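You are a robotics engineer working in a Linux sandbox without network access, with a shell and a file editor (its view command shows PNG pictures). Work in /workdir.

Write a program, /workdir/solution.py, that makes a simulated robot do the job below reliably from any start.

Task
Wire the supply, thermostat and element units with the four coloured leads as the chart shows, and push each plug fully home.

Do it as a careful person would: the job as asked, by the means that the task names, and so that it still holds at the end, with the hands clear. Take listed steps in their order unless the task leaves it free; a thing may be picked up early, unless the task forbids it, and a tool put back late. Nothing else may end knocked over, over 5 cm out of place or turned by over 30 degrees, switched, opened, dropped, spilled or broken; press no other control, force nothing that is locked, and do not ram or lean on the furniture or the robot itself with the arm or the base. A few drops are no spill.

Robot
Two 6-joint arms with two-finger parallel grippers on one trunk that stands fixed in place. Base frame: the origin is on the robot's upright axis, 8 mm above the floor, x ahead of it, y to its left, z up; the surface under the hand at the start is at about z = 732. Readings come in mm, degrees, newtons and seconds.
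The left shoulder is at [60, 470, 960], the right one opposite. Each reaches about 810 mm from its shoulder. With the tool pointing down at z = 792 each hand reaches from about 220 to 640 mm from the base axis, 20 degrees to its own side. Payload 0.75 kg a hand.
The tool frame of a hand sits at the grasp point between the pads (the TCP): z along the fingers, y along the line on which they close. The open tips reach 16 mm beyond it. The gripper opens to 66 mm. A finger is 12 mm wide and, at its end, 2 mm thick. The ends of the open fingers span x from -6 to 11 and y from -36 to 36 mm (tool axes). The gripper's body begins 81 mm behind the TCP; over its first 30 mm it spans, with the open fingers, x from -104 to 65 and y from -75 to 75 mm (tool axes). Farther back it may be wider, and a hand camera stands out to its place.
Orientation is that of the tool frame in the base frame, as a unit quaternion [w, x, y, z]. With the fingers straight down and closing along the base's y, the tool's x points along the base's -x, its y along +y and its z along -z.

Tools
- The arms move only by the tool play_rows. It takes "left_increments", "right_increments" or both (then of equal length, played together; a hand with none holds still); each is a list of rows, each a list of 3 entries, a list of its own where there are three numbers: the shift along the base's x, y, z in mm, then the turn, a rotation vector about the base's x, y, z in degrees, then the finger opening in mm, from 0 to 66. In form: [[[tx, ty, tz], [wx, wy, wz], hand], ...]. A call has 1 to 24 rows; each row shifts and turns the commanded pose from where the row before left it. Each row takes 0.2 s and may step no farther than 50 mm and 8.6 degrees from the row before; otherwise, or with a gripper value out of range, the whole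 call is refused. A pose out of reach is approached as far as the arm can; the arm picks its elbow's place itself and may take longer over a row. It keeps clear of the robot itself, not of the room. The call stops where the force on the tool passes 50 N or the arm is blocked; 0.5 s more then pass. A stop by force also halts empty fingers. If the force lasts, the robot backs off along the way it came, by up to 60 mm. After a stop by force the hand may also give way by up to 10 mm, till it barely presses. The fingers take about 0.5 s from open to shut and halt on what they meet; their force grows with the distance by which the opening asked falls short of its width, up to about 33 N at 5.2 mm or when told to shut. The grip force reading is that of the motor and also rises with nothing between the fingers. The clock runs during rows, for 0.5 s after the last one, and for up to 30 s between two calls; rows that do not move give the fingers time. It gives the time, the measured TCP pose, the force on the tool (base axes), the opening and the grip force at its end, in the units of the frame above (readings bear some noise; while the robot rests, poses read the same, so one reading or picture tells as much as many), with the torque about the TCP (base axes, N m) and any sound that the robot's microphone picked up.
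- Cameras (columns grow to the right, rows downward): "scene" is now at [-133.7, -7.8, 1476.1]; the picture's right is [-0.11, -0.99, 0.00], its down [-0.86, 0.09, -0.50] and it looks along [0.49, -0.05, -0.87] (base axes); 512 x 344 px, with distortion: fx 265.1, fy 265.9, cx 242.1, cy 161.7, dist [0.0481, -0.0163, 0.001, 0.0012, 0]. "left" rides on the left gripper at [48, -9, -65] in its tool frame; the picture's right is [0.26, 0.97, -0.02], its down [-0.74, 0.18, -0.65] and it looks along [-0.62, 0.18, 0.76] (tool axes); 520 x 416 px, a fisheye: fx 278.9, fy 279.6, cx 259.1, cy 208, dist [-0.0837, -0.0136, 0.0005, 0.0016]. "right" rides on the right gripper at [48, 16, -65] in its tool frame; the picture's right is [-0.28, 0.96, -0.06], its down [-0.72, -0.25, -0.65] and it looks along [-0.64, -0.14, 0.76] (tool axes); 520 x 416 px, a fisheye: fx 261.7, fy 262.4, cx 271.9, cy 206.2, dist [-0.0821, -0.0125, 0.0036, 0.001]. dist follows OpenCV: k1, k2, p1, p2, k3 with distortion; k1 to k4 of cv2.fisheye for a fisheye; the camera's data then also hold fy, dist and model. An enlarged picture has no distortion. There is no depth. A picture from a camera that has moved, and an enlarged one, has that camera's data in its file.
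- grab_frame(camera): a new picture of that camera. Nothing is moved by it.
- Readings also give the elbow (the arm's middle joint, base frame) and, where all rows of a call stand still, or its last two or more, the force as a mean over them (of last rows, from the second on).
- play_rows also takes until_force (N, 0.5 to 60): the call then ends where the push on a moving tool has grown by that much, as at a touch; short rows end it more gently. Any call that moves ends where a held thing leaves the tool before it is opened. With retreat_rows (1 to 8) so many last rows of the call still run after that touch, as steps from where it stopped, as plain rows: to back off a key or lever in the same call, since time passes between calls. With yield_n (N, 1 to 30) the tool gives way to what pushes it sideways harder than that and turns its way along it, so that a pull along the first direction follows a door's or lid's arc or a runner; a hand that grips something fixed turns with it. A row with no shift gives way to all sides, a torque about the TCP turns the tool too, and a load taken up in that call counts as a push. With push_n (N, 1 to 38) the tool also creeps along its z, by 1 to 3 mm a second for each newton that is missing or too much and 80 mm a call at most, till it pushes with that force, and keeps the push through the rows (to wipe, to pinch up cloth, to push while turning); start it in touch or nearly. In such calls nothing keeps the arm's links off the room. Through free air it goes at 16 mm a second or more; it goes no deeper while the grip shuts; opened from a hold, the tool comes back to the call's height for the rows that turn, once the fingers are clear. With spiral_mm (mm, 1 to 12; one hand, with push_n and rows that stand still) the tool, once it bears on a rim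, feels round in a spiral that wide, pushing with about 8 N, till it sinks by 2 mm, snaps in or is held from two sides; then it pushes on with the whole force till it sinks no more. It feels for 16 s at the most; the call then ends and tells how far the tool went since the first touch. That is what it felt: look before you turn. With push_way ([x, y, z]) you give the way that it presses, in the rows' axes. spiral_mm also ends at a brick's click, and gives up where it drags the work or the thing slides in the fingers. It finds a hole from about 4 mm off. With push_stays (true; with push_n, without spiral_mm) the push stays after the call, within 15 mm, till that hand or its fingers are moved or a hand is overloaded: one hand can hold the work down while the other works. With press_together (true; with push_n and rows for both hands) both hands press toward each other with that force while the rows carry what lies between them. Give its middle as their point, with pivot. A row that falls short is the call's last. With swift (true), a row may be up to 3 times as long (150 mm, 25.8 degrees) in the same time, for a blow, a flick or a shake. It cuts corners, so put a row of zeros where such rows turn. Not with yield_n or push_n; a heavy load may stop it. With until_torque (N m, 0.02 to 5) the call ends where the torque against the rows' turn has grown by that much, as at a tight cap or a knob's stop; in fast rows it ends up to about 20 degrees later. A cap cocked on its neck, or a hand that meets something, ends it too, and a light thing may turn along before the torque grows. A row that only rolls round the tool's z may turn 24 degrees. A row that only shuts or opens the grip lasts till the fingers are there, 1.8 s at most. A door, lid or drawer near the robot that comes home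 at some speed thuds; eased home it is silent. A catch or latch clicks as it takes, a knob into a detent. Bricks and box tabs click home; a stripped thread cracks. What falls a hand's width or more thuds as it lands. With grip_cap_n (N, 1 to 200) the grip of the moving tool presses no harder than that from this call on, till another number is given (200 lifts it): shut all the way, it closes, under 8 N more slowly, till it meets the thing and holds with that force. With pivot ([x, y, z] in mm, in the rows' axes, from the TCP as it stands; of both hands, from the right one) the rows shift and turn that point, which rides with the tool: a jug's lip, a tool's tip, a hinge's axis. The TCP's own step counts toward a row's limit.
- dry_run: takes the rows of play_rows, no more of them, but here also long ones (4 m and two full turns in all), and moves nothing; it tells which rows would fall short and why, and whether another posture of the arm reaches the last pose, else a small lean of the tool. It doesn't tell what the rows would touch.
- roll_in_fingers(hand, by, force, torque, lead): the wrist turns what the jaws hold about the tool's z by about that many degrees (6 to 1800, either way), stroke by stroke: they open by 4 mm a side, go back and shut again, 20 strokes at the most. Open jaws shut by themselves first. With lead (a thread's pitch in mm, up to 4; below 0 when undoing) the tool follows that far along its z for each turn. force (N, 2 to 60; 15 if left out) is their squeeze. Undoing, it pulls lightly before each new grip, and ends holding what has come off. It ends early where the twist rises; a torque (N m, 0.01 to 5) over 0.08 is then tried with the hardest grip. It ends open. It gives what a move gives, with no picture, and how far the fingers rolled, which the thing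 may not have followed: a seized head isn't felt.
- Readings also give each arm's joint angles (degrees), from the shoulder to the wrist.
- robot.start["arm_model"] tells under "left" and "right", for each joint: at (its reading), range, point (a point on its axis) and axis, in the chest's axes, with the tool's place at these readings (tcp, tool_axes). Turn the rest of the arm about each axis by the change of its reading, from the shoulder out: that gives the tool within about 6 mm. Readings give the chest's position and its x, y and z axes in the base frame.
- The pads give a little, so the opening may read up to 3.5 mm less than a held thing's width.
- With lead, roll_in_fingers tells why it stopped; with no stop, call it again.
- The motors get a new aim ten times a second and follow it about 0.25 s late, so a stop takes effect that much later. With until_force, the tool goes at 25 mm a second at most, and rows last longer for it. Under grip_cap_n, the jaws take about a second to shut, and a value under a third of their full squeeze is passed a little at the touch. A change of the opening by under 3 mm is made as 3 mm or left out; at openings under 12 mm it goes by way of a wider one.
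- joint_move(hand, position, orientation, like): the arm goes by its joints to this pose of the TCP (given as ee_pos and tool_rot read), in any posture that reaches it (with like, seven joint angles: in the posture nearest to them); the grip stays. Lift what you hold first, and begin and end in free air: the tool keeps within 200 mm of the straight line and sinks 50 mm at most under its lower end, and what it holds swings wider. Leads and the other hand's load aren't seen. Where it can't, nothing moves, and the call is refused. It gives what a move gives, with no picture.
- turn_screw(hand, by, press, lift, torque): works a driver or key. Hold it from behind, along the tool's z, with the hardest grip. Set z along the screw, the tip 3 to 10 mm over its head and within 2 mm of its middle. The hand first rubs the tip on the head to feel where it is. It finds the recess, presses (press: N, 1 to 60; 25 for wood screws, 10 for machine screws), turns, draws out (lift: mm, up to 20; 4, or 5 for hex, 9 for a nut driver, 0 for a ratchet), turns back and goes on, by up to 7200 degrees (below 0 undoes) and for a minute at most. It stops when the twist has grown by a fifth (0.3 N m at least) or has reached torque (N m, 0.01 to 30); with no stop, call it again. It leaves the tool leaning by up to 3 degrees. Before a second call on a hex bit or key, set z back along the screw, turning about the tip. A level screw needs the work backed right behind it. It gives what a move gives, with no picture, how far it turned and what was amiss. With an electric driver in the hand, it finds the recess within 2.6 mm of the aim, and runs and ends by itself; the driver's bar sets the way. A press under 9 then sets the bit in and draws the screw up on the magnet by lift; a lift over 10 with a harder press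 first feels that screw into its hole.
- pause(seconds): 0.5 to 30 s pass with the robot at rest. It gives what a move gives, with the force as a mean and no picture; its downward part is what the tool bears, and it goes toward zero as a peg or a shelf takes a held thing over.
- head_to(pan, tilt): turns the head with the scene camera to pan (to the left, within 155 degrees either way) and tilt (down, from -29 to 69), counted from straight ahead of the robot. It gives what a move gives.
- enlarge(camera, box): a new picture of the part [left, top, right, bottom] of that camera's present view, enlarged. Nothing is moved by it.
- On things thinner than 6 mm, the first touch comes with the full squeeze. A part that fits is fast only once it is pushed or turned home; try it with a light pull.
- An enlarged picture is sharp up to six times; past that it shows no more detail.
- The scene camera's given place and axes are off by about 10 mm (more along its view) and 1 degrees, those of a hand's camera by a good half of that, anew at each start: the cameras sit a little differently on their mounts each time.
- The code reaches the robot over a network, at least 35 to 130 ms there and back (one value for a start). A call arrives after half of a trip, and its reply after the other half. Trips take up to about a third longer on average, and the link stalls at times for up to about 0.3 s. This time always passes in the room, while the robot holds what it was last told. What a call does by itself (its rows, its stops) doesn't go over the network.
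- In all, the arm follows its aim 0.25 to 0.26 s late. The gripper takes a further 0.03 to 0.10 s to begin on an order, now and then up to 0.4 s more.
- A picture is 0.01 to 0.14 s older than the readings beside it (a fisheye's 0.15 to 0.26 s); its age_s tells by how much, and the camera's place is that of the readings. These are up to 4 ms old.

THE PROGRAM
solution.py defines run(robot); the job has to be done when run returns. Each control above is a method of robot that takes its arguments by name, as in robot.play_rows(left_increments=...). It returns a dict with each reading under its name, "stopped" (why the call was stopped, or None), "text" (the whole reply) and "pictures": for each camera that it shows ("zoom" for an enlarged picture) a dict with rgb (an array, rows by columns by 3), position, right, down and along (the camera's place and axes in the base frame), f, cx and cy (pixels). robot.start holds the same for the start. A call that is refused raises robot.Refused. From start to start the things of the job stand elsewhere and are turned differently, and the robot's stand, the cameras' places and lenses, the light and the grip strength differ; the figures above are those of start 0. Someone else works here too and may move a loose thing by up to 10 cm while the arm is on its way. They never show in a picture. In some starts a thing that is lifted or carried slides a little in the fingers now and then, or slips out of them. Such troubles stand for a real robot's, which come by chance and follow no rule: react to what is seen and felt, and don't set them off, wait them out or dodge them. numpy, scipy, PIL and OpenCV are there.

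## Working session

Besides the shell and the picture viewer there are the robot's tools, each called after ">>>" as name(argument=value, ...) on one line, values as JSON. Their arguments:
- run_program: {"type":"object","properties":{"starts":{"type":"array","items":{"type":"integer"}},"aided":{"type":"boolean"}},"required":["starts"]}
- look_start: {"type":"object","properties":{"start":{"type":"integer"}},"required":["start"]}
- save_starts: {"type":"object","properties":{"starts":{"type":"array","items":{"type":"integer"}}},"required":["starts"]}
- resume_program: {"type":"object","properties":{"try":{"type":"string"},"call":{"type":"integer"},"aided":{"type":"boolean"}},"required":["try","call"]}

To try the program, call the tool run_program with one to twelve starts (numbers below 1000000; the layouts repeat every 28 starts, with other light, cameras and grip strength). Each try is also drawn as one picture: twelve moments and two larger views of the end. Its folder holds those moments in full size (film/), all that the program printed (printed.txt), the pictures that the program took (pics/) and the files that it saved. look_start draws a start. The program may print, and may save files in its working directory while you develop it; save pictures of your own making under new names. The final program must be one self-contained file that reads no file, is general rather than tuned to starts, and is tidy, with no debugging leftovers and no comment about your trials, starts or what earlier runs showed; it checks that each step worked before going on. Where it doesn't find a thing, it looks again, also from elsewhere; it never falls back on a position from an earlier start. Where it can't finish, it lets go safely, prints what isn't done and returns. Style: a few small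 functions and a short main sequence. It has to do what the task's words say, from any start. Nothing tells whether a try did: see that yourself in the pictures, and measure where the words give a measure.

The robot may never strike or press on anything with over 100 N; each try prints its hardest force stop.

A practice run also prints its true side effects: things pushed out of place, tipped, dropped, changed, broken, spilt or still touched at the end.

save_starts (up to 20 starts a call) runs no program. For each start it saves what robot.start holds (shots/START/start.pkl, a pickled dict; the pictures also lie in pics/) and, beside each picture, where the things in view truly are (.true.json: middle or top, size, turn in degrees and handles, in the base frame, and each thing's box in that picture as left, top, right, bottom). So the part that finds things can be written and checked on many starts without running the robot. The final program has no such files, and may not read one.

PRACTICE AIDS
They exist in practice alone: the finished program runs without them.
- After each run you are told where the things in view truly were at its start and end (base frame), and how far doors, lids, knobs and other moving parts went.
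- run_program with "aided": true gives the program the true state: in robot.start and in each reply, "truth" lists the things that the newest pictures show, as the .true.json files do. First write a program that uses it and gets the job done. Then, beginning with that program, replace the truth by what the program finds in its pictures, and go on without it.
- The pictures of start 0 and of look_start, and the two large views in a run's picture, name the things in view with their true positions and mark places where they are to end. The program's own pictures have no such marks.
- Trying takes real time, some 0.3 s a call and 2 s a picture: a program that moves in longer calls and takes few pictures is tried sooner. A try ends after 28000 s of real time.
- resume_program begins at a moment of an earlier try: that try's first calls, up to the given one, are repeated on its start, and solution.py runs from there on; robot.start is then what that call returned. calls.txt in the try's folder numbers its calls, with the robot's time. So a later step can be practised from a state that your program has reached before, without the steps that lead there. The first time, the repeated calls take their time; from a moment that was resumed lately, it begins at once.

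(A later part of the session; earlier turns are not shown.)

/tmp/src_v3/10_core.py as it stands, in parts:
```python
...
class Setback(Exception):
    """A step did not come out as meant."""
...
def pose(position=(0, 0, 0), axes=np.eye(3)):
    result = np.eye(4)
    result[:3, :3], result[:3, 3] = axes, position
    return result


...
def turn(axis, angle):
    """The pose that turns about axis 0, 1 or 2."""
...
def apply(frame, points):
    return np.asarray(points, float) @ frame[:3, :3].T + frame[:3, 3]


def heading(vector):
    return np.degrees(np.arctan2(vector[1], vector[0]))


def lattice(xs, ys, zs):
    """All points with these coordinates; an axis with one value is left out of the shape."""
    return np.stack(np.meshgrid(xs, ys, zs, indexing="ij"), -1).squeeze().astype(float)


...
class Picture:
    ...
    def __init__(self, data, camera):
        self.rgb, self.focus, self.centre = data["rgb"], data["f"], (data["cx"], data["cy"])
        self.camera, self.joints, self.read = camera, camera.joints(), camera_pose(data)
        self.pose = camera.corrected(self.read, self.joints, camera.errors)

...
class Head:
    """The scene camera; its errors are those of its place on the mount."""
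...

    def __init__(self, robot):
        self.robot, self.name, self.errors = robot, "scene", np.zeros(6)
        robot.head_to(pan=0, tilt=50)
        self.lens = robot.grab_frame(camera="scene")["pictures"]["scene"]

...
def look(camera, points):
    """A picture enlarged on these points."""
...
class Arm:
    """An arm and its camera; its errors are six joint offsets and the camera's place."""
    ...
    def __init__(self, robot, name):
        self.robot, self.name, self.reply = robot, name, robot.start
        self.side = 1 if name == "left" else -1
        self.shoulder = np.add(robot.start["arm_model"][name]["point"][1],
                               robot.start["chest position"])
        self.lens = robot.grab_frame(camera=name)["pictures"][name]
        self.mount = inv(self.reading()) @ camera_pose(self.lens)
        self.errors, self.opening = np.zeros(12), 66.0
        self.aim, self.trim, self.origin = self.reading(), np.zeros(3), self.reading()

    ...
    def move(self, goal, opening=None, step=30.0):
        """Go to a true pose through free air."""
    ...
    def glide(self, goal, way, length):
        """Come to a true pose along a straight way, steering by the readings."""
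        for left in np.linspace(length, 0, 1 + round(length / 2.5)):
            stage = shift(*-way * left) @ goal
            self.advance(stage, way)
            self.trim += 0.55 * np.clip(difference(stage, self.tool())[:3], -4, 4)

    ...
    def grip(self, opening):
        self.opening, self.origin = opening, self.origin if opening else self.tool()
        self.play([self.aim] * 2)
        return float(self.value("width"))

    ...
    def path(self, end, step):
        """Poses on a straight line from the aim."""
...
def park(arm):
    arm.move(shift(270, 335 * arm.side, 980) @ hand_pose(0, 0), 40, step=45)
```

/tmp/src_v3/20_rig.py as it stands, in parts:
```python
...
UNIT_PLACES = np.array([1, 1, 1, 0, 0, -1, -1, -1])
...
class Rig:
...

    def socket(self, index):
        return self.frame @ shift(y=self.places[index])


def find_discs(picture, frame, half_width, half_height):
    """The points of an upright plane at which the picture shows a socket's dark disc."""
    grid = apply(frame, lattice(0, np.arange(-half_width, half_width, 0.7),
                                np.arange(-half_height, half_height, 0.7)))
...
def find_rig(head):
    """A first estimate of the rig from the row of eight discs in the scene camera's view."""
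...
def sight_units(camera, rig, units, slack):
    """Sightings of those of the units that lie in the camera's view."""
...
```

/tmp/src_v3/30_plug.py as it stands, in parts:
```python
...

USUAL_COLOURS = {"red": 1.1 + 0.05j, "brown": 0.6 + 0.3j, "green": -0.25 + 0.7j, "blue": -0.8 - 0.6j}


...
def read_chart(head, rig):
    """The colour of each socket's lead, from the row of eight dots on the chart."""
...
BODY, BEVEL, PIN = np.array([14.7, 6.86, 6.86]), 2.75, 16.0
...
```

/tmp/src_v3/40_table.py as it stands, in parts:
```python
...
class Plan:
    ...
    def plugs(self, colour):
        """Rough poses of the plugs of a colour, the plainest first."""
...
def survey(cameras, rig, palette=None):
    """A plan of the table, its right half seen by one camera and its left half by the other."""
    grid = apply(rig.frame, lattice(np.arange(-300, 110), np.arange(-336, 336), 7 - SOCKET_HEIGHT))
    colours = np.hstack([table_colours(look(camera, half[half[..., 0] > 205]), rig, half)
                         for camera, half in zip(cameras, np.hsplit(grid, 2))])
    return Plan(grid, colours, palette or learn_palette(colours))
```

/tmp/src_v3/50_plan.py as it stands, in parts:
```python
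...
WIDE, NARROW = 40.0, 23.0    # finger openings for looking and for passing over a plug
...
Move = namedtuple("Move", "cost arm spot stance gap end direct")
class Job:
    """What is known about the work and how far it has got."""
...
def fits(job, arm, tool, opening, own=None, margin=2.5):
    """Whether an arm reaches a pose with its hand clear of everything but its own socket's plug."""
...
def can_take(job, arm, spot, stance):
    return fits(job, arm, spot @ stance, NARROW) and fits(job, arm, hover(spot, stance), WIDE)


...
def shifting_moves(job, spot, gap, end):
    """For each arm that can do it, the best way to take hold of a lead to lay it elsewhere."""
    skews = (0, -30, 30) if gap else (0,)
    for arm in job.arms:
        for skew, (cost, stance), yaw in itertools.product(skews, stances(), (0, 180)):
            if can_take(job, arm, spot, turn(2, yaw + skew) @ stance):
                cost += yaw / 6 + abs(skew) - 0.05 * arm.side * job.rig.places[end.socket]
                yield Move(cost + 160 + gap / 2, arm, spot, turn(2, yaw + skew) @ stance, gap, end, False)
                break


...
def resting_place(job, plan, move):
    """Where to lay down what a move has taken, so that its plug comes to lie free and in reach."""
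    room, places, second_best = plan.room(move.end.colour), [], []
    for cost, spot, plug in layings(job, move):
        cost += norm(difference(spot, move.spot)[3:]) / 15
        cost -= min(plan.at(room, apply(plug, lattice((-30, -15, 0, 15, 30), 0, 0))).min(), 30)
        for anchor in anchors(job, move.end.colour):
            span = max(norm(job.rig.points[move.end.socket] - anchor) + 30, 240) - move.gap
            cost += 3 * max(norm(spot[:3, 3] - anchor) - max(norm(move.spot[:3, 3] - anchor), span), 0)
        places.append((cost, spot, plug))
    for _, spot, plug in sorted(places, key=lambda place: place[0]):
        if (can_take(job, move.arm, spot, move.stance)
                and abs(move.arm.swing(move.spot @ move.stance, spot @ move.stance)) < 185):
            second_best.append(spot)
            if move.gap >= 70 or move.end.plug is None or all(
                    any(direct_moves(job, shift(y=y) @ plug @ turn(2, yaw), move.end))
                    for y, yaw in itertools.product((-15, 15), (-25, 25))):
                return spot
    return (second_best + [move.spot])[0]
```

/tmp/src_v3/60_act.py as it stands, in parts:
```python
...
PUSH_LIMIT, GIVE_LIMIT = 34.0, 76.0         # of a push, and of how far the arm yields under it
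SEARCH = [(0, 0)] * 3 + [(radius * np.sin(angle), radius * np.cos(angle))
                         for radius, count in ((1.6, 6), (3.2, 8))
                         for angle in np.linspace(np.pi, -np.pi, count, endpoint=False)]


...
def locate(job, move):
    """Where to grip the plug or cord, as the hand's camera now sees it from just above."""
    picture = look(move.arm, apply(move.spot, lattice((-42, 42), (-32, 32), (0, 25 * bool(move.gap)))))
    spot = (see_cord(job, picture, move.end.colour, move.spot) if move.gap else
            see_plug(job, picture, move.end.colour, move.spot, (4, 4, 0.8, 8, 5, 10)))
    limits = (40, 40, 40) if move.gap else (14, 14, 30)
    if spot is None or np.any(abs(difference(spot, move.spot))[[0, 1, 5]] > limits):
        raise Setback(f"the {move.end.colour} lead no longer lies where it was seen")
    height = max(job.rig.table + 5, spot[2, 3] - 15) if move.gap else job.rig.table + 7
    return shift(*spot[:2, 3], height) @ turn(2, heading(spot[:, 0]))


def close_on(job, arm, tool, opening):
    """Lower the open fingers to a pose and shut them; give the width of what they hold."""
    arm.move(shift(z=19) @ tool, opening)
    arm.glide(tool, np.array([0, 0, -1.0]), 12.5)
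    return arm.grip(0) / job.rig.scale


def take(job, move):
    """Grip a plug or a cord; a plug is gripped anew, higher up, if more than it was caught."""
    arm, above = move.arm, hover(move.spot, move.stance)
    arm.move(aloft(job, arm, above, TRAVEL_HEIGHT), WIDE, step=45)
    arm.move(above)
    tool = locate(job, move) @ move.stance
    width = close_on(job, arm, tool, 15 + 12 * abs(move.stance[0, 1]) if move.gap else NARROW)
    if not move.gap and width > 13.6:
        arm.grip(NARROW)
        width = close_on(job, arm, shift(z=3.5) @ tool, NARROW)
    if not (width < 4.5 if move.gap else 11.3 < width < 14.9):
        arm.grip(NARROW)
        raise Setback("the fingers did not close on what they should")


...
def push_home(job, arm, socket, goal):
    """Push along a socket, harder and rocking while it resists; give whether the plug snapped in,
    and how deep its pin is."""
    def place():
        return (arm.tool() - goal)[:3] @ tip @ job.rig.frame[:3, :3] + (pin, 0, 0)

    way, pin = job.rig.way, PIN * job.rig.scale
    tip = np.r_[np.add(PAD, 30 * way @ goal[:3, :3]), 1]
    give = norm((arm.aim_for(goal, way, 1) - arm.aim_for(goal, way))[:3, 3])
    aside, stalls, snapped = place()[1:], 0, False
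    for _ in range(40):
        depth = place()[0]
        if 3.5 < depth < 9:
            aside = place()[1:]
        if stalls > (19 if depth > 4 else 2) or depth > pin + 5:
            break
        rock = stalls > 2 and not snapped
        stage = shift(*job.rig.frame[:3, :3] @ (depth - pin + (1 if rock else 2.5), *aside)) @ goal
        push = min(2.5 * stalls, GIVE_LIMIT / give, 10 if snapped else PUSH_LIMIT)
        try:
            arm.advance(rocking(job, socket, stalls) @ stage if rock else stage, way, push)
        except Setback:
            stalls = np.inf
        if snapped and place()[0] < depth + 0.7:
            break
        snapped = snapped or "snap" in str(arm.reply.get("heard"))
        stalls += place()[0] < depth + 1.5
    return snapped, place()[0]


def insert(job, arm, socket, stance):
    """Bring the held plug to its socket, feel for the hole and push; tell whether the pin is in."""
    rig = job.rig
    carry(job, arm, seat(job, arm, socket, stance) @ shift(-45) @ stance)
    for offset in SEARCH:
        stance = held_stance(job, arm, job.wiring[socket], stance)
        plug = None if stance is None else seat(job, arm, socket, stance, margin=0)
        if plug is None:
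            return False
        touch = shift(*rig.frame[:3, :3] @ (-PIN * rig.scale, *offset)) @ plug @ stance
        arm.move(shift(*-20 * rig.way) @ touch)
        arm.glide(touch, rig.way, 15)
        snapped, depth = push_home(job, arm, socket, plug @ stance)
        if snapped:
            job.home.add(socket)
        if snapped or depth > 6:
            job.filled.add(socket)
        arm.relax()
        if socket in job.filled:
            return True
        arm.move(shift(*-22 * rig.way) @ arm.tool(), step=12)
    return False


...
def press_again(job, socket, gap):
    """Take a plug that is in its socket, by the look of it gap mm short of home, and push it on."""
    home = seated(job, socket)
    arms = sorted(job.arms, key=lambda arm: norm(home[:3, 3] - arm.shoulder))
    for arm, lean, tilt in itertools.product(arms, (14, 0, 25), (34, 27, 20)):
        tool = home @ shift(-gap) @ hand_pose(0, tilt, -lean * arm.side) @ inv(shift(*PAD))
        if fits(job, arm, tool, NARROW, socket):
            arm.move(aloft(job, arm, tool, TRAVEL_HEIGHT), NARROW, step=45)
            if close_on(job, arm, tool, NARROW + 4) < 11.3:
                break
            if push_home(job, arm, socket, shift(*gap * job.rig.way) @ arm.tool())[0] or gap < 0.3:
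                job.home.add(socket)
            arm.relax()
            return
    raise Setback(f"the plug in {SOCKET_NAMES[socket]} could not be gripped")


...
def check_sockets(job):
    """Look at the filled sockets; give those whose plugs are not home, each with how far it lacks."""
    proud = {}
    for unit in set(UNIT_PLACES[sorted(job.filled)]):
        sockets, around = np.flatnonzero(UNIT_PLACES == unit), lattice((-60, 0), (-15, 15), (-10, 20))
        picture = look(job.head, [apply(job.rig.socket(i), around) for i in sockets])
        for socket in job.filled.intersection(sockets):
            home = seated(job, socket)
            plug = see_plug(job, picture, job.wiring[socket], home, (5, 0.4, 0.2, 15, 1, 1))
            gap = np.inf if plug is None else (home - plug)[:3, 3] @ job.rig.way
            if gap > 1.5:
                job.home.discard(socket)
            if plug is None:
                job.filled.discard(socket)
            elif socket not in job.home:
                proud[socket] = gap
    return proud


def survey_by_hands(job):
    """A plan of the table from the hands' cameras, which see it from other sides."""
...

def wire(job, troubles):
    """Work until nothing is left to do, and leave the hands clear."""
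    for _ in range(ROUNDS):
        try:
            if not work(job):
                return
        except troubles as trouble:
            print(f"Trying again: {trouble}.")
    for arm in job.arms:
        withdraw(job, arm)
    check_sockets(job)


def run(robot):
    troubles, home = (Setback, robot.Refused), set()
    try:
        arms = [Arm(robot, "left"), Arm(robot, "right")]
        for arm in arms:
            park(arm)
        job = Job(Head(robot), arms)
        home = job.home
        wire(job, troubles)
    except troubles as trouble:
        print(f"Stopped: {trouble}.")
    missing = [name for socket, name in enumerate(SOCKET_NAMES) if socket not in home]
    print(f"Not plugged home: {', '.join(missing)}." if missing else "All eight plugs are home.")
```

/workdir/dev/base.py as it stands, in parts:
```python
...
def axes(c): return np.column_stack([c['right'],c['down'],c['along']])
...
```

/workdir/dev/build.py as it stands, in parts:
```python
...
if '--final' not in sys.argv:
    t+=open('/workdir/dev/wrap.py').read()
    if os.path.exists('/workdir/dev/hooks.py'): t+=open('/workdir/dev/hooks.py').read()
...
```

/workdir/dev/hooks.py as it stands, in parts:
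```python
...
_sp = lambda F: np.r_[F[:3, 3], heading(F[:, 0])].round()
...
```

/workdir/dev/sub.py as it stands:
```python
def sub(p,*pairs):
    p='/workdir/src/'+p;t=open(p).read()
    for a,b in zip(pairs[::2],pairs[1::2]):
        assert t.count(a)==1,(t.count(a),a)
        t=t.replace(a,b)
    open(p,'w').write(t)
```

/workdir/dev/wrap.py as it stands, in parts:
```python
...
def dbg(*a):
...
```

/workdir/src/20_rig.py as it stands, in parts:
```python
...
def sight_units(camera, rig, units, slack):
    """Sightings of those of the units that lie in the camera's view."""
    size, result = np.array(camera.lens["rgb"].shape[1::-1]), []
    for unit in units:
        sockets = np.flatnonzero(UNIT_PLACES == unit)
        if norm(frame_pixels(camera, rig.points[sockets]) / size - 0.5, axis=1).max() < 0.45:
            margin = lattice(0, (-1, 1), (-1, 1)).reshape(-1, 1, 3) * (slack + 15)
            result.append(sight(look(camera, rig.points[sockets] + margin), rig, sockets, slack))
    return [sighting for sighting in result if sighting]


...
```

```bash
cd /workdir && cat > /tmp/p1.py <<'E'
import sys;sys.path.insert(0,'/workdir/dev')
from sub import sub
sub('10_core.py',
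"""        self.errors, self.opening = np.zeros(12), 66.0
""","""        self.errors, self.miss, self.opening = np.zeros(12), np.zeros(3), 66.0
""")
sub('20_rig.py',
"""    def socket(self, index):
        return self.frame @ shift(y=self.places[index])
""","""    def socket(self, index):
        return self.frame @ shift(y=self.places[index])

    def shift(self, x=0.0, y=0.0, z=0.0):
        \"\"\"A shift along the rig's axes.\"\"\"
        return pose(self.frame[:3, :3] @ (x, y, z))
""")
sub('60_act.py',
"""SEARCH = [(0, 0)] * 3 + [(radius * np.sin(angle), radius * np.cos(angle))
                         for radius, count in ((1.6, 6), (3.2, 8))
                         for angle in np.linspace(np.pi, -np.pi, count, endpoint=False)]
""","""SEARCH = [(0, 0)] * 2 + [(radius * np.sin(angle), radius * np.cos(angle))
                         for radius, count in ((1.6, 6), (3.2, 8), (4.8, 12))
                         for angle in np.linspace(0, 2 * np.pi, count, endpoint=False)]
""",
"""    picture = look(move.arm, apply(move.spot, lattice((-42, 42), (-32, 32), (0, 25 * bool(move.gap)))))
""","""    around = lattice((-42, 42), (-32, 32), (0, 25 if move.gap else 0))
    picture = look(move.arm, apply(move.spot, around))
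""",
"""    return shift(*spot[:2, 3], height) @ turn(2, heading(spot[:, 0]))
""","""    level = shift(*spot[:2, 3], height) @ turn(2, heading(spot[:, 0]))
    dip = np.degrees(np.arcsin(-spot[2, 0]))
    on_its_pin = level @ shift(-0.3 * dip, 0, 0.25 * dip) @ turn(1, dip)
    return on_its_pin if dip > 7 and fits(job, move.arm, on_its_pin @ move.stance, NARROW) else level
""",
'''    """Grip a plug or a cord; a plug is gripped anew, higher up, if more than it was caught."""
''','''    """Grip a cord or a plug. Where the grip on a plug is too wide, it is taken anew: higher up, in
    case a cord was caught with it, and then aslant, in case it lies on an edge."""
''',
"""    tool = locate(job, move) @ move.stance
    width = close_on(job, arm, tool, 15 + 12 * abs(move.stance[0, 1]) if move.gap else NARROW)
    if not move.gap and width > 13.6:
        arm.grip(NARROW)
        width = close_on(job, arm, shift(z=3.5) @ tool, NARROW)
    if not (width < 4.5 if move.gap else 11.3 < width < 14.9):
""","""    spot = locate(job, move)
    opening = 15 + 12 * abs(move.stance[0, 1]) if move.gap else NARROW
    width = close_on(job, arm, spot @ move.stance, opening)
    for widest, lean in ((13.6, 0), (14.9, 18), (14.9, -18)):
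        tool = spot @ shift(z=3.5) @ turn(0, lean) @ move.stance
        if not move.gap and width > widest and fits(job, arm, tool, NARROW, margin=0):
            arm.grip(NARROW)
            width = close_on(job, arm, tool, NARROW)
    if not (width < 4.5 if move.gap else 11.3 < width < 14.9):
""",
"""    and how deep its pin is.\"\"\"
""","""    and where its pin's tip is: how deep, and how far aside.\"\"\"
""",
"""        stage = shift(*job.rig.frame[:3, :3] @ (depth - pin + (1 if rock else 2.5), *aside)) @ goal
""","""        stage = job.rig.shift(depth - pin + (1 if rock else 2.5), *aside) @ goal
""",
"""    return snapped, place()[0]
""","""    return snapped, place()
""",
'''    """Bring the held plug to its socket, feel for the hole and push; tell whether the pin is in."""
''','''    """Bring the held plug to its socket, feel for the hole and push; tell whether the pin is in.
    The arm keeps in mind by how much it missed the face and the hole."""
''',
"""        touch = shift(*rig.frame[:3, :3] @ (-PIN * rig.scale, *offset)) @ plug @ stance
        arm.move(shift(*-20 * rig.way) @ touch)
        arm.glide(touch, rig.way, 15)
        snapped, depth = push_home(job, arm, socket, plug @ stance)
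        if snapped:
            job.home.add(socket)
        if snapped or depth > 6:
""","""        goal = rig.shift(*arm.miss) @ plug @ stance
        touch = rig.shift(-PIN * rig.scale, *offset) @ goal
        arm.move(rig.shift(-20) @ touch)
        arm.glide(touch, rig.way, 15)
        snapped, tip = push_home(job, arm, socket, goal)
        if snapped:
            job.home.add(socket)
            arm.miss = arm.miss * (0.5, 1, 1) + tip * (0, 0.8, 0.8)
        if snapped or tip[0] > 6:
""",
"""        arm.move(shift(*-22 * rig.way) @ arm.tool(), step=12)
""","""        arm.miss[0] = max(arm.miss[0] + min(tip[0], 0), -3)
        arm.move(rig.shift(-22) @ arm.tool(), step=12)
""",
"""push_home(job, arm, socket, shift(*gap * job.rig.way) @ arm.tool())""","""push_home(job, arm, socket, job.rig.shift(gap) @ arm.tool())""",
)
E
python3 /tmp/p1.py && python3 dev/build.py && awk 'length>100{print FILENAME": "FNR": "length}' src/*.py
```

```text
1320 lines
src/30_plug.py: 5: 101
src/50_plan.py: 107: 106
src/50_plan.py: 210: 103
src/60_act.py: 58: 101
src/60_act.py: 252: 102
src/60_act.py: 255: 102
```

```bash
cd /workdir && cat > /tmp/p2.py <<'E'
import sys;sys.path.insert(0,'/workdir/dev')
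from sub import sub
sub('10_core.py',
"""    def __init__(self, robot):
        self.robot, self.name, self.errors = robot, "scene", np.zeros(6)
        robot.head_to(pan=0, tilt=50)
""","""    def __init__(self, robot, pan, tilt):
        self.robot, self.name, self.errors = robot, "scene", np.zeros(6)
        robot.head_to(pan=pan, tilt=tilt)
""")
sub('30_plug.py',
"""USUAL_COLOURS = {"red": 1.1 + 0.05j, "brown": 0.6 + 0.3j, "green": -0.25 + 0.7j, "blue": -0.8 - 0.6j}
""","""USUAL_COLOURS = dict(red=1.1 + 0.05j, brown=0.6 + 0.3j, green=-0.25 + 0.7j, blue=-0.8 - 0.6j)
""")
sub('50_plan.py',
"""            if can_take(job, arm, spot, turn(2, yaw + skew) @ stance):
                cost += yaw / 6 + abs(skew) - 0.05 * arm.side * job.rig.places[end.socket]
                yield Move(cost + 160 + gap / 2, arm, spot, turn(2, yaw + skew) @ stance, gap, end, False)
""","""            stance = turn(2, yaw + skew) @ stance
            if can_take(job, arm, spot, stance):
                cost += yaw / 6 + abs(skew) - 0.05 * arm.side * job.rig.places[end.socket]
                yield Move(cost + 160 + gap / 2, arm, spot, stance, gap, end, False)
""",
"""            cost += 3 * max(norm(spot[:3, 3] - anchor) - max(norm(move.spot[:3, 3] - anchor), span), 0)
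""","""            span = max(norm(move.spot[:3, 3] - anchor), span)
            cost += 3 * max(norm(spot[:3, 3] - anchor) - span, 0)
""")
sub('60_act.py',
"tip * (0, 0.8, 0.8)","tip * (0, 0.7, 0.7)",
"""    on_its_pin = level @ shift(-0.3 * dip, 0, 0.25 * dip) @ turn(1, dip)
    return on_its_pin if dip > 7 and fits(job, move.arm, on_its_pin @ move.stance, NARROW) else level
""","""    nose_down = level @ shift(-0.3 * dip, 0, 0.25 * dip) @ turn(1, dip)
    return nose_down if dip > 7 and fits(job, move.arm, nose_down @ move.stance, NARROW) else level
""",
'''    """Look at the filled sockets; give those whose plugs are not home, each with how far it lacks."""
    proud = {}
''','''    """Look at the filled sockets; give those whose plugs are not home, each with its gap."""
    proud, around = {}, lattice((-60, 0), (-15, 15), (-10, 20))
''',
"""        sockets, around = np.flatnonzero(UNIT_PLACES == unit), lattice((-60, 0), (-15, 15), (-10, 20))
""","""        sockets = np.flatnonzero(UNIT_PLACES == unit)
""",
"""def wire(job, troubles):
""",'''def size_up(robot, troubles):
    """Find the units, the chart and the leads, if need be from more than one side."""
    arms = [Arm(robot, "left"), Arm(robot, "right")]
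    for pan, tilt in ((0, 50), (5, 45), (-5, 55)):
        try:
            for arm in arms:
                park(arm)
            return Job(Head(robot, pan, tilt), arms)
        except troubles as trouble:
            print(f"Looking again: {trouble}.")
    raise Setback("the work could not be made out")


def wire(job, troubles):
''',
"""        arms = [Arm(robot, "left"), Arm(robot, "right")]
        for arm in arms:
            park(arm)
        job = Job(Head(robot), arms)
""","""        job = size_up(robot, troubles)
""")
E
python3 /tmp/p2.py; cat dev/build.py dev/wrap.py; cat > dev/e11.py <<'E'
def _exp(robot):
    arms = [Arm(robot, "left"), Arm(robot, "right")]
    for arm in arms: park(arm)
    head = Head(robot, 0, 50)
    rig = find_rig(head)
    S = sight_units(head, rig, (1, 0, -1), 15)
    w = read_chart(head, rig)
    plan = survey([head, head], rig)
    print(len(S), 'CHART OK' if w == 'brown blue green brown red red blue green'.split() else w, [(k[:2], round(float(abs(v)), 2), round(float(np.angle(v, True))), len(plan.plugs(k))) for k, v in plan.palette.items()])
    raise Setback('end')
size_up = lambda robot, troubles: _exp(robot)
E
python3 dev/build.py dev/e11.py
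```

```text
import sys,glob,os
a=[x for x in sys.argv[1:] if x!='--final']
t=''.join(open(f).read() for f in sorted(glob.glob('/workdir/src/*.py')))
t+=''.join('\n\n'+open(f).read() for f in a)
if '--final' not in sys.argv:
    t+=open('/workdir/dev/wrap.py').read()
    if os.path.exists('/workdir/dev/hooks.py'): t+=open('/workdir/dev/hooks.py').read()
open('/workdir/solution.py','w').write(t.rstrip()+'\n');compile(t,'solution.py','exec');print(len(t.splitlines()),'lines')


# ======== practice logger
import pickle as _pk, time as _tm
np.set_printoptions(precision=2, suppress=True, linewidth=200)
class _Log:
    def __init__(s, robot):
        s._r, s.start, s.Refused, s.calls, s.now = robot, robot.start, robot.Refused, [], 0
    def __getattr__(s, name):
        def call(**kw):
            try: r = getattr(s._r, name)(**kw)
            except s.Refused as e:
                s.calls.append((name, kw, {'refused': str(e)})); raise
            s.now = r.get('time_s', s.now)
            s.calls.append((name, kw, {**r, 'pictures': {k: {**v, 'rgb': None} for k, v in r['pictures'].items()}}))
            return r
        return call
_LOG = None
def dbg(*a):
    _DBG.write(' '.join([f'[{len(_LOG.calls)} {_LOG.now:.0f}s]'] + [f'{x:.2f}' if isinstance(x, float) else str(x) for x in a]) + '\n'); _DBG.flush()
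_run = run
def run(robot):
    global _LOG, _DBG
    _LOG = _Log(robot); _DBG = getattr(robot, '__dict__', {}).get('dbgfile') or open('dbg.txt', 'w')
    try: _run(_LOG)
    finally:
        if 'dbgfile' not in getattr(robot, '__dict__', {}):
            _pk.dump(({**robot.start, 'pictures': {}}, _LOG.calls), open('calls.pkl', 'wb'))
1345 lines
```

>>> run_program(starts=[1000,1001,1002,1003,1004,1005,1006,1007,1008,1009,1010,1011])

```text
start 1000: the program ran to its end; ended at 7 s after 13 calls; force stops 0; side effects: none; picture: runs/038_start1000/film.png
truly, at the start (base frame, mm): blue lead middle [229.0, -15.0, 742.0]; blue plug middle [282.0, 211.0, 746.0], turned -57.0 degrees; blue plug middle [259.0, -253.0, 746.0], turned -135.0 degrees; red lead middle [415.0, 106.0, 743.0]; red plug middle [458.0, 227.0, 746.0], turned -95.0 degrees; red plug middle [427.0, -52.0, 746.0], turned 75.0 degrees; green lead middle [405.0, 6.0, 743.0]; green plug middle [333.0, 200.0, 746.0], turned -22.0 degrees; green plug middle [369.0, -233.0, 746.0], turned -18.0 degrees; brown lead middle [436.0, -24.0, 747.0]; brown plug middle [472.0, 154.0, 746.0], turned -127.0 degrees; brown plug middle [448.0, -219.0, 746.0], turned 21.0 degrees
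truly, at the end (base frame, mm): blue lead middle [229.0, -15.0, 742.0]; blue plug middle [282.0, 211.0, 746.0], turned -57.0 degrees; blue plug middle [259.0, -253.0, 746.0], turned -135.0 degrees; red lead middle [415.0, 106.0, 743.0]; red plug middle [458.0, 227.0, 746.0], turned -95.0 degrees; red plug middle [427.0, -52.0, 746.0], turned 75.0 degrees; green lead middle [405.0, 6.0, 743.0]; green plug middle [333.0, 200.0, 746.0], turned -22.0 degrees; green plug middle [369.0, -233.0, 746.0], turned -18.0 degrees; brown lead middle [436.0, -24.0, 747.0]; brown plug middle [472.0, 154.0, 746.0], turned -127.0 degrees; brown plug middle [448.0, -219.0, 746.0], turned 21.0 degrees
3 CHART OK [('re', 1.02, 7, 2), ('br', 0.65, 30, 2), ('gr', 0.58, 111, 2), ('bl', 0.86, -142, 2)]
Stopped: end.
Not plugged home: supply L, supply N, supply E, thermostat IN, thermostat OUT, element L, element N, element E.

start 1001: the program ran to its end; ended at 7 s after 13 calls; force stops 0; side effects: none; picture: runs/038_start1001/film.png
truly, at the start (base frame, mm): blue lead middle [257.0, -89.0, 740.0]; blue plug middle [276.0, 153.0, 744.0], turned -56.0 degrees; blue plug middle [185.0, -316.0, 744.0], turned 48.0 degrees; red lead middle [348.0, -130.0, 743.0]; red plug middle [409.0, 20.0, 744.0], turned -51.0 degrees; red plug middle [269.0, -267.0, 744.0], turned -171.0 degrees; green lead middle [458.0, -50.0, 740.0]; green plug middle [480.0, 193.0, 744.0], turned 41.0 degrees; green plug middle [430.0, -290.0, 744.0], turned -141.0 degrees; brown lead middle [358.0, 8.0, 740.0]; brown plug middle [378.0, 201.0, 744.0], turned -73.0 degrees; brown plug middle [360.0, -187.0, 744.0], turned 104.0 degrees; wiring chart middle [718.0, -12.0, 860.0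], turned -92.0 degrees
truly, at the end (base frame, mm): blue lead middle [257.0, -89.0, 740.0]; blue plug middle [276.0, 153.0, 744.0], turned -56.0 degrees; blue plug middle [185.0, -316.0, 744.0], turned 48.0 degrees; red lead middle [348.0, -130.0, 743.0]; red plug middle [409.0, 20.0, 744.0], turned -51.0 degrees; red plug middle [269.0, -267.0, 744.0], turned -171.0 degrees; green lead middle [458.0, -50.0, 740.0]; green plug middle [480.0, 193.0, 744.0], turned 41.0 degrees; green plug middle [430.0, -290.0, 744.0], turned -141.0 degrees; brown lead middle [358.0, 8.0, 740.0]; brown plug middle [378.0, 201.0, 744.0], turned -73.0 degrees; brown plug middle [360.0, -187.0, 744.0], turned 104.0 degrees
3 CHART OK [('re', 0.94, -8, 2), ('br', 0.53, 17, 2), ('gr', 0.64, 103, 2), ('bl', 0.89, -148, 1)]
Stopped: end.
Not plugged home: supply L, supply N, supply E, thermostat IN, thermostat OUT, element L, element N, element E.

start 1002: the program ran to its end; ended at 6 s after 13 calls; force stops 0; side effects: none; picture: runs/038_start1002/film.png
truly, at the start (base frame, mm): blue lead middle [320.0, 36.0, 754.0]; blue plug middle [331.0, 257.0, 757.0], turned -4.0 degrees; blue plug middle [285.0, -200.0, 757.0], turned 164.0 degrees; red lead middle [350.0, 50.0, 753.0]; red plug middle [343.0, 210.0, 757.0], turned -66.0 degrees; red plug middle [288.0, -96.0, 757.0], turned 107.0 degrees; green lead middle [417.0, 58.0, 753.0]; green plug middle [419.0, 295.0, 757.0], turned -46.0 degrees; green plug middle [423.0, -174.0, 757.0], turned -70.0 degrees; brown lead middle [337.0, 0.0, 757.0]; brown plug middle [438.0, 130.0, 757.0], turned -161.0 degrees; brown plug middle [382.0, -170.0, 757.0], turned -116.0 degrees
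truly, at the end (base frame, mm): blue lead middle [320.0, 36.0, 754.0]; blue plug middle [331.0, 257.0, 757.0], turned -4.0 degrees; blue plug middle [285.0, -200.0, 757.0], turned 164.0 degrees; red lead middle [350.0, 50.0, 753.0]; red plug middle [343.0, 210.0, 757.0], turned -66.0 degrees; red plug middle [288.0, -96.0, 757.0], turned 107.0 degrees; green lead middle [417.0, 58.0, 753.0]; green plug middle [419.0, 295.0, 757.0], turned -46.0 degrees; green plug middle [423.0, -174.0, 757.0], turned -70.0 degrees; brown lead middle [337.0, 0.0, 757.0]; brown plug middle [438.0, 130.0, 757.0], turned -161.0 degrees; brown plug middle [382.0, -170.0, 757.0], turned -116.0 degrees
3 CHART OK [('re', 0.99, 11, 2), ('br', 0.56, 30, 2), ('gr', 0.55, 115, 2), ('bl', 0.79, -140, 2)]
Stopped: end.
Not plugged home: supply L, supply N, supply E, thermostat IN, thermostat OUT, element L, element N, element E.

start 1003: the program ran to its end; ended at 7 s after 13 calls; force stops 0; side effects: none; picture: runs/038_start1003/film.png
truly, at the start (base frame, mm): blue lead middle [319.0, 51.0, 747.0]; blue plug middle [279.0, 265.0, 751.0], turned -59.0 degrees; blue plug middle [290.0, -156.0, 751.0], turned -80.0 degrees; red lead middle [454.0, 20.0, 749.0]; red plug middle [414.0, 173.0, 751.0], turned -100.0 degrees; red plug middle [488.0, -136.0, 751.0], turned 2.0 degrees; green lead middle [412.0, 102.0, 747.0]; green plug middle [443.0, 336.0, 751.0], turned -52.0 degrees; green plug middle [397.0, -138.0, 751.0], turned -80.0 degrees; brown lead middle [504.0, 81.0, 747.0]; brown plug middle [492.0, 269.0, 751.0], turned -97.0 degrees; brown plug middle [442.0, -73.0, 751.0], turned -154.0 degrees
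truly, at the end (base frame, mm): blue lead middle [319.0, 51.0, 747.0]; blue plug middle [279.0, 265.0, 751.0], turned -59.0 degrees; blue plug middle [290.0, -156.0, 751.0], turned -80.0 degrees; red lead middle [454.0, 20.0, 749.0]; red plug middle [414.0, 173.0, 751.0], turned -100.0 degrees; red plug middle [488.0, -136.0, 751.0], turned 2.0 degrees; green lead middle [412.0, 102.0, 747.0]; green plug middle [443.0, 336.0, 751.0], turned -52.0 degrees; green plug middle [397.0, -138.0, 751.0], turned -80.0 degrees; brown lead middle [504.0, 81.0, 747.0]; brown plug middle [492.0, 269.0, 751.0], turned -97.0 degrees; brown plug middle [442.0, -73.0, 751.0], turned -154.0 degrees
3 CHART OK [('re', 1.11, 6, 2), ('br', 0.69, 28, 2), ('gr', 0.69, 110, 2), ('bl', 0.95, -144, 2)]
Stopped: end.
Not plugged home: supply L, supply N, supply E, thermostat IN, thermostat OUT, element L, element N, element E.

start 1004: the program ran to its end; ended at 6 s after 13 calls; force stops 0; side effects: none; picture: runs/038_start1004/film.png
truly, at the start (base frame, mm): blue lead middle [261.0, 136.0, 741.0]; blue plug middle [291.0, 363.0, 745.0], turned -20.0 degrees; blue plug middle [290.0, -100.0, 745.0], turned 54.0 degrees; red lead middle [352.0, 183.0, 743.0]; red plug middle [432.0, 323.0, 745.0], turned -45.0 degrees; red plug middle [308.0, 35.0, 746.0], turned -99.0 degrees; green lead middle [371.0, 50.0, 742.0]; green plug middle [323.0, 282.0, 745.0], turned -88.0 degrees; green plug middle [330.0, -148.0, 745.0], turned -92.0 degrees; brown lead middle [466.0, 130.0, 741.0]; brown plug middle [527.0, 315.0, 745.0], turned -118.0 degrees; brown plug middle [430.0, -61.0, 745.0], turned -166.0 degrees
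truly, at the end (base frame, mm): blue lead middle [261.0, 136.0, 741.0]; blue plug middle [291.0, 363.0, 745.0], turned -20.0 degrees; blue plug middle [290.0, -100.0, 745.0], turned 54.0 degrees; red lead middle [352.0, 183.0, 743.0]; red plug middle [432.0, 323.0, 745.0], turned -45.0 degrees; red plug middle [308.0, 35.0, 746.0], turned -99.0 degrees; green lead middle [371.0, 50.0, 742.0]; green plug middle [323.0, 282.0, 745.0], turned -88.0 degrees; green plug middle [330.0, -148.0, 745.0], turned -92.0 degrees; brown lead middle [466.0, 130.0, 741.0]; brown plug middle [527.0, 315.0, 745.0], turned -118.0 degrees; brown plug middle [430.0, -61.0, 745.0], turned -166.0 degrees
3 CHART OK [('re', 1.08, -2, 2), ('br', 0.61, 23, 2), ('gr', 0.7, 110, 2), ('bl', 1.01, -147, 2)]
Stopped: end.
Not plugged home: supply L, supply N, supply E, thermostat IN, thermostat OUT, element L, element N, element E.

start 1005: the program ran to its end; ended at 6 s after 13 calls; force stops 0; side effects: none; picture: runs/038_start1005/film.png
truly, at the start (base frame, mm): blue lead middle [260.0, -33.0, 751.0]; blue plug middle [319.0, 197.0, 755.0], turned -109.0 degrees; blue plug middle [321.0, -248.0, 755.0], turned -140.0 degrees; red lead middle [295.0, -168.0, 751.0]; red plug middle [306.0, -2.0, 755.0], turned -92.0 degrees; red plug middle [284.0, -333.0, 755.0], turned -107.0 degrees; green lead middle [390.0, -23.0, 751.0]; green plug middle [449.0, 209.0, 755.0], turned -59.0 degrees; green plug middle [378.0, -266.0, 755.0], turned 176.0 degrees; brown lead middle [367.0, -46.0, 752.0]; brown plug middle [464.0, 109.0, 755.0], turned 171.0 degrees; brown plug middle [338.0, -232.0, 755.0], turned 5.0 degrees
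truly, at the end (base frame, mm): blue lead middle [260.0, -33.0, 751.0]; blue plug middle [319.0, 197.0, 755.0], turned -109.0 degrees; blue plug middle [321.0, -248.0, 755.0], turned -140.0 degrees; red lead middle [295.0, -168.0, 751.0]; red plug middle [306.0, -2.0, 755.0], turned -92.0 degrees; red plug middle [284.0, -333.0, 755.0], turned -107.0 degrees; green lead middle [390.0, -23.0, 751.0]; green plug middle [449.0, 209.0, 755.0], turned -59.0 degrees; green plug middle [378.0, -266.0, 755.0], turned 176.0 degrees; brown lead middle [367.0, -46.0, 752.0]; brown plug middle [464.0, 109.0, 755.0], turned 171.0 degrees; brown plug middle [338.0, -232.0, 755.0], turned 5.0 degrees; burnt heating element middle [637.0, 530.0, 992.0], turned -86.0 degrees
3 CHART OK [('re', 0.92, 0, 2), ('br', 0.56, 26, 2), ('gr', 0.62, 108, 2), ('bl', 0.88, -144, 2)]
Stopped: end.
Not plugged home: supply L, supply N, supply E, thermostat IN, thermostat OUT, element L, element N, element E.

start 1006: the program ran to its end; ended at 6 s after 13 calls; force stops 0; side effects: none; picture: runs/038_start1006/film.png
truly, at the start (base frame, mm): blue lead middle [297.0, 52.0, 738.0]; blue plug middle [303.0, 298.0, 742.0], turned -78.0 degrees; blue plug middle [291.0, -193.0, 742.0], turned -73.0 degrees; red lead middle [272.0, 88.0, 740.0]; red plug middle [242.0, 247.0, 742.0], turned 12.0 degrees; red plug middle [253.0, -70.0, 742.0], turned 167.0 degrees; green lead middle [320.0, -27.0, 738.0]; green plug middle [323.0, 215.0, 742.0], turned -46.0 degrees; green plug middle [395.0, -243.0, 742.0], turned -45.0 degrees; brown lead middle [391.0, -83.0, 738.0]; brown plug middle [470.0, 90.0, 742.0], turned -125.0 degrees; brown plug middle [364.0, -269.0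, 742.0], turned -84.0 degrees; wiring chart middle [735.0, -48.0, 872.0], turned -89.0 degrees
truly, at the end (base frame, mm): blue lead middle [297.0, 52.0, 738.0]; blue plug middle [303.0, 298.0, 742.0], turned -78.0 degrees; blue plug middle [291.0, -193.0, 742.0], turned -73.0 degrees; red lead middle [272.0, 88.0, 740.0]; red plug middle [242.0, 247.0, 742.0], turned 12.0 degrees; red plug middle [253.0, -70.0, 742.0], turned 167.0 degrees; green lead middle [320.0, -27.0, 738.0]; green plug middle [323.0, 215.0, 742.0], turned -46.0 degrees; green plug middle [395.0, -243.0, 742.0], turned -45.0 degrees; brown lead middle [391.0, -83.0, 738.0]; brown plug middle [470.0, 90.0, 742.0], turned -125.0 degrees; brown plug middle [364.0, -269.0, 742.0], turned -84.0 degrees
3 CHART OK [('re', 1.02, 2, 2), ('br', 0.56, 25, 2), ('gr', 0.62, 108, 2), ('bl', 0.86, -144, 2)]
Stopped: end.
Not plugged home: supply L, supply N, supply E, thermostat IN, thermostat OUT, element L, element N, element E.

start 1007: the program ran to its end; ended at 7 s after 13 calls; force stops 0; side effects: none; picture: runs/038_start1007/film.png
truly, at the start (base frame, mm): blue lead middle [355.0, 29.0, 736.0]; blue plug middle [384.0, 271.0, 740.0], turned -62.0 degrees; blue plug middle [313.0, -210.0, 740.0], turned -53.0 degrees; red lead middle [451.0, 124.0, 737.0]; red plug middle [523.0, 262.0, 740.0], turned -58.0 degrees; red plug middle [465.0, -35.0, 740.0], turned -74.0 degrees; green lead middle [499.0, -11.0, 736.0]; green plug middle [538.0, 224.0, 740.0], turned -60.0 degrees; green plug middle [441.0, -237.0, 740.0], turned -63.0 degrees; brown lead middle [401.0, -50.0, 736.0]; brown plug middle [481.0, 123.0, 740.0], turned -134.0 degrees; brown plug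 middle [373.0, -227.0, 740.0], turned -35.0 degrees
truly, at the end (base frame, mm): blue lead middle [355.0, 29.0, 736.0]; blue plug middle [384.0, 271.0, 740.0], turned -62.0 degrees; blue plug middle [313.0, -210.0, 740.0], turned -53.0 degrees; red lead middle [451.0, 124.0, 737.0]; red plug middle [523.0, 262.0, 740.0], turned -58.0 degrees; red plug middle [465.0, -35.0, 740.0], turned -74.0 degrees; green lead middle [499.0, -11.0, 736.0]; green plug middle [538.0, 224.0, 740.0], turned -60.0 degrees; green plug middle [441.0, -237.0, 740.0], turned -63.0 degrees; brown lead middle [401.0, -50.0, 736.0]; brown plug middle [481.0, 123.0, 740.0], turned -134.0 degrees; brown plug middle [373.0, -227.0, 740.0], turned -35.0 degrees
3 CHART OK [('re', 1.06, 0, 2), ('br', 0.61, 23, 2), ('gr', 0.69, 106, 2), ('bl', 0.91, -146, 2)]
Stopped: end.
Not plugged home: supply L, supply N, supply E, thermostat IN, thermostat OUT, element L, element N, element E.

start 1008: the program ran to its end; ended at 8 s after 13 calls; force stops 0; side effects: none; picture: runs/038_start1008/film.png
truly, at the start (base frame, mm): blue lead middle [295.0, 121.0, 735.0]; blue plug middle [251.0, 346.0, 739.0], turned -67.0 degrees; blue plug middle [244.0, -113.0, 739.0], turned -120.0 degrees; red lead middle [440.0, 187.0, 736.0]; red plug middle [435.0, 352.0, 739.0], turned -48.0 degrees; red plug middle [476.0, 26.0, 739.0], turned -174.0 degrees; green lead middle [357.0, 36.0, 735.0]; green plug middle [358.0, 274.0, 739.0], turned -47.0 degrees; green plug middle [290.0, -190.0, 739.0], turned -75.0 degrees; brown lead middle [415.0, -72.0, 737.0]; brown plug middle [395.0, 97.0, 739.0], turned -81.0 degrees; brown plug middle [537.0, -220.0, 739.0], turned -64.0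 degrees
truly, at the end (base frame, mm): blue lead middle [295.0, 121.0, 735.0]; blue plug middle [251.0, 346.0, 739.0], turned -67.0 degrees; blue plug middle [244.0, -113.0, 739.0], turned -120.0 degrees; red lead middle [440.0, 187.0, 736.0]; red plug middle [435.0, 352.0, 739.0], turned -48.0 degrees; red plug middle [476.0, 26.0, 739.0], turned -174.0 degrees; green lead middle [357.0, 36.0, 735.0]; green plug middle [358.0, 274.0, 739.0], turned -47.0 degrees; green plug middle [290.0, -190.0, 739.0], turned -75.0 degrees; brown lead middle [415.0, -72.0, 737.0]; brown plug middle [395.0, 97.0, 739.0], turned -81.0 degrees; brown plug middle [537.0, -220.0, 739.0], turned -64.0 degrees
3 CHART OK [('re', 1.07, -4, 2), ('br', 0.59, 23, 2), ('gr', 0.71, 104, 2), ('bl', 0.96, -148, 2)]
Stopped: end.
Not plugged home: supply L, supply N, supply E, thermostat IN, thermostat OUT, element L, element N, element E.

start 1009: the program ran to its end; ended at 7 s after 13 calls; force stops 0; side effects: none; picture: runs/038_start1009/film.png
truly, at the start (base frame, mm): blue lead middle [228.0, -90.0, 744.0]; blue plug middle [220.0, 129.0, 748.0], turned -64.0 degrees; blue plug middle [248.0, -326.0, 748.0], turned -125.0 degrees; red lead middle [273.0, 22.0, 745.0]; red plug middle [301.0, 169.0, 748.0], turned -127.0 degrees; red plug middle [327.0, -127.0, 748.0], turned -132.0 degrees; green lead middle [453.0, 1.0, 745.0]; green plug middle [475.0, 237.0, 748.0], turned -109.0 degrees; green plug middle [437.0, -216.0, 748.0], turned -43.0 degrees; brown lead middle [405.0, -153.0, 744.0]; brown plug middle [448.0, 37.0, 748.0], turned -101.0 degrees; brown plug middle [362.0, -343.0, 748.0], turned -95.0 degrees
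truly, at the end (base frame, mm): blue lead middle [228.0, -90.0, 744.0]; blue plug middle [220.0, 129.0, 748.0], turned -64.0 degrees; blue plug middle [248.0, -326.0, 748.0], turned -125.0 degrees; red lead middle [273.0, 22.0, 745.0]; red plug middle [301.0, 169.0, 748.0], turned -127.0 degrees; red plug middle [327.0, -127.0, 748.0], turned -132.0 degrees; green lead middle [453.0, 1.0, 745.0]; green plug middle [475.0, 237.0, 748.0], turned -109.0 degrees; green plug middle [437.0, -216.0, 748.0], turned -43.0 degrees; brown lead middle [405.0, -153.0, 744.0]; brown plug middle [448.0, 37.0, 748.0], turned -101.0 degrees; brown plug middle [362.0, -343.0, 748.0], turned -95.0 degrees
3 CHART OK [('re', 0.99, -5, 2), ('br', 0.53, 21, 2), ('gr', 0.68, 103, 2), ('bl', 0.87, -147, 1)]
Stopped: end.
Not plugged home: supply L, supply N, supply E, thermostat IN, thermostat OUT, element L, element N, element E.

start 1010: the program ran to its end; ended at 6 s after 13 calls; force stops 0; side effects: none; picture: runs/038_start1010/film.png
truly, at the start (base frame, mm): blue lead middle [231.0, 22.0, 737.0]; blue plug middle [294.0, 236.0, 741.0], turned -69.0 degrees; blue plug middle [247.0, -220.0, 741.0], turned -127.0 degrees; red lead middle [291.0, 29.0, 737.0]; red plug middle [313.0, 193.0, 741.0], turned -1.0 degrees; red plug middle [289.0, -135.0, 741.0], turned -132.0 degrees; green lead middle [345.0, 52.0, 737.0]; green plug middle [420.0, 285.0, 741.0], turned 90.0 degrees; green plug middle [294.0, -184.0, 741.0], turned -58.0 degrees; brown lead middle [403.0, -74.0, 737.0]; brown plug middle [476.0, 96.0, 741.0], turned -146.0 degrees; brown plug middle [397.0, -263.0, 741.0], turned 6.0 degrees
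truly, at the end (base frame, mm): blue lead middle [231.0, 22.0, 737.0]; blue plug middle [294.0, 236.0, 741.0], turned -69.0 degrees; blue plug middle [247.0, -220.0, 741.0], turned -127.0 degrees; red lead middle [291.0, 29.0, 737.0]; red plug middle [313.0, 193.0, 741.0], turned -1.0 degrees; red plug middle [289.0, -135.0, 741.0], turned -132.0 degrees; green lead middle [345.0, 52.0, 737.0]; green plug middle [420.0, 285.0, 741.0], turned 90.0 degrees; green plug middle [294.0, -184.0, 741.0], turned -58.0 degrees; brown lead middle [403.0, -74.0, 737.0]; brown plug middle [476.0, 96.0, 741.0], turned -146.0 degrees; brown plug middle [397.0, -263.0, 741.0], turned 6.0 degrees
3 CHART OK [('re', 1.06, 3, 2), ('br', 0.58, 26, 2), ('gr', 0.65, 110, 2), ('bl', 0.93, -144, 2)]
Stopped: end.
Not plugged home: supply L, supply N, supply E, thermostat IN, thermostat OUT, element L, element N, element E.

start 1011: the program ran to its end; ended at 7 s after 13 calls; force stops 0; side effects: none; picture: runs/038_start1011/film.png
truly, at the start (base frame, mm): blue lead middle [259.0, 63.0, 753.0]; blue plug middle [295.0, 298.0, 757.0], turned -50.0 degrees; blue plug middle [254.0, -178.0, 757.0], turned -98.0 degrees; red lead middle [413.0, 125.0, 754.0]; red plug middle [407.0, 291.0, 757.0], turned -122.0 degrees; red plug middle [429.0, -40.0, 757.0], turned -80.0 degrees; green lead middle [344.0, 10.0, 753.0]; green plug middle [357.0, 253.0, 757.0], turned 138.0 degrees; green plug middle [293.0, -227.0, 757.0], turned -119.0 degrees; brown lead middle [399.0, -10.0, 753.0]; brown plug middle [442.0, 171.0, 757.0], turned -104.0 degrees; brown plug middle [383.0, -186.0, 757.0], turned -23.0 degrees
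truly, at the end (base frame, mm): blue lead middle [259.0, 63.0, 753.0]; blue plug middle [295.0, 298.0, 757.0], turned -50.0 degrees; blue plug middle [254.0, -178.0, 757.0], turned -98.0 degrees; red lead middle [413.0, 125.0, 754.0]; red plug middle [407.0, 291.0, 757.0], turned -122.0 degrees; red plug middle [429.0, -40.0, 757.0], turned -80.0 degrees; green lead middle [344.0, 10.0, 753.0]; green plug middle [357.0, 253.0, 757.0], turned 138.0 degrees; green plug middle [293.0, -227.0, 757.0], turned -119.0 degrees; brown lead middle [399.0, -10.0, 753.0]; brown plug middle [442.0, 171.0, 757.0], turned -104.0 degrees; brown plug middle [383.0, -186.0, 757.0], turned -23.0 degrees
3 CHART OK [('re', 0.97, 8, 2), ('br', 0.54, 27, 2), ('gr', 0.56, 113, 2), ('bl', 0.83, -141, 2)]
Stopped: end.
Not plugged home: supply L, supply N, supply E, thermostat IN, thermostat OUT, element L, element N, element E.
```

```bash
cd /workdir && cat > dev/e12.py <<'E'
_size_up = size_up
def size_up(robot, troubles):
    job = _size_up(robot, troubles)
    a = survey([job.head] * 2, job.rig, job.palette); b = survey_by_hands(job)
    for c in job.palette:
        dbg('HANDS', c, [_sp(p) for p in a.plugs(c)], '|', [_sp(p) for p in b.plugs(c)])
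    return job
E
python3 dev/build.py dev/e12.py
```

```text
1341 lines
```

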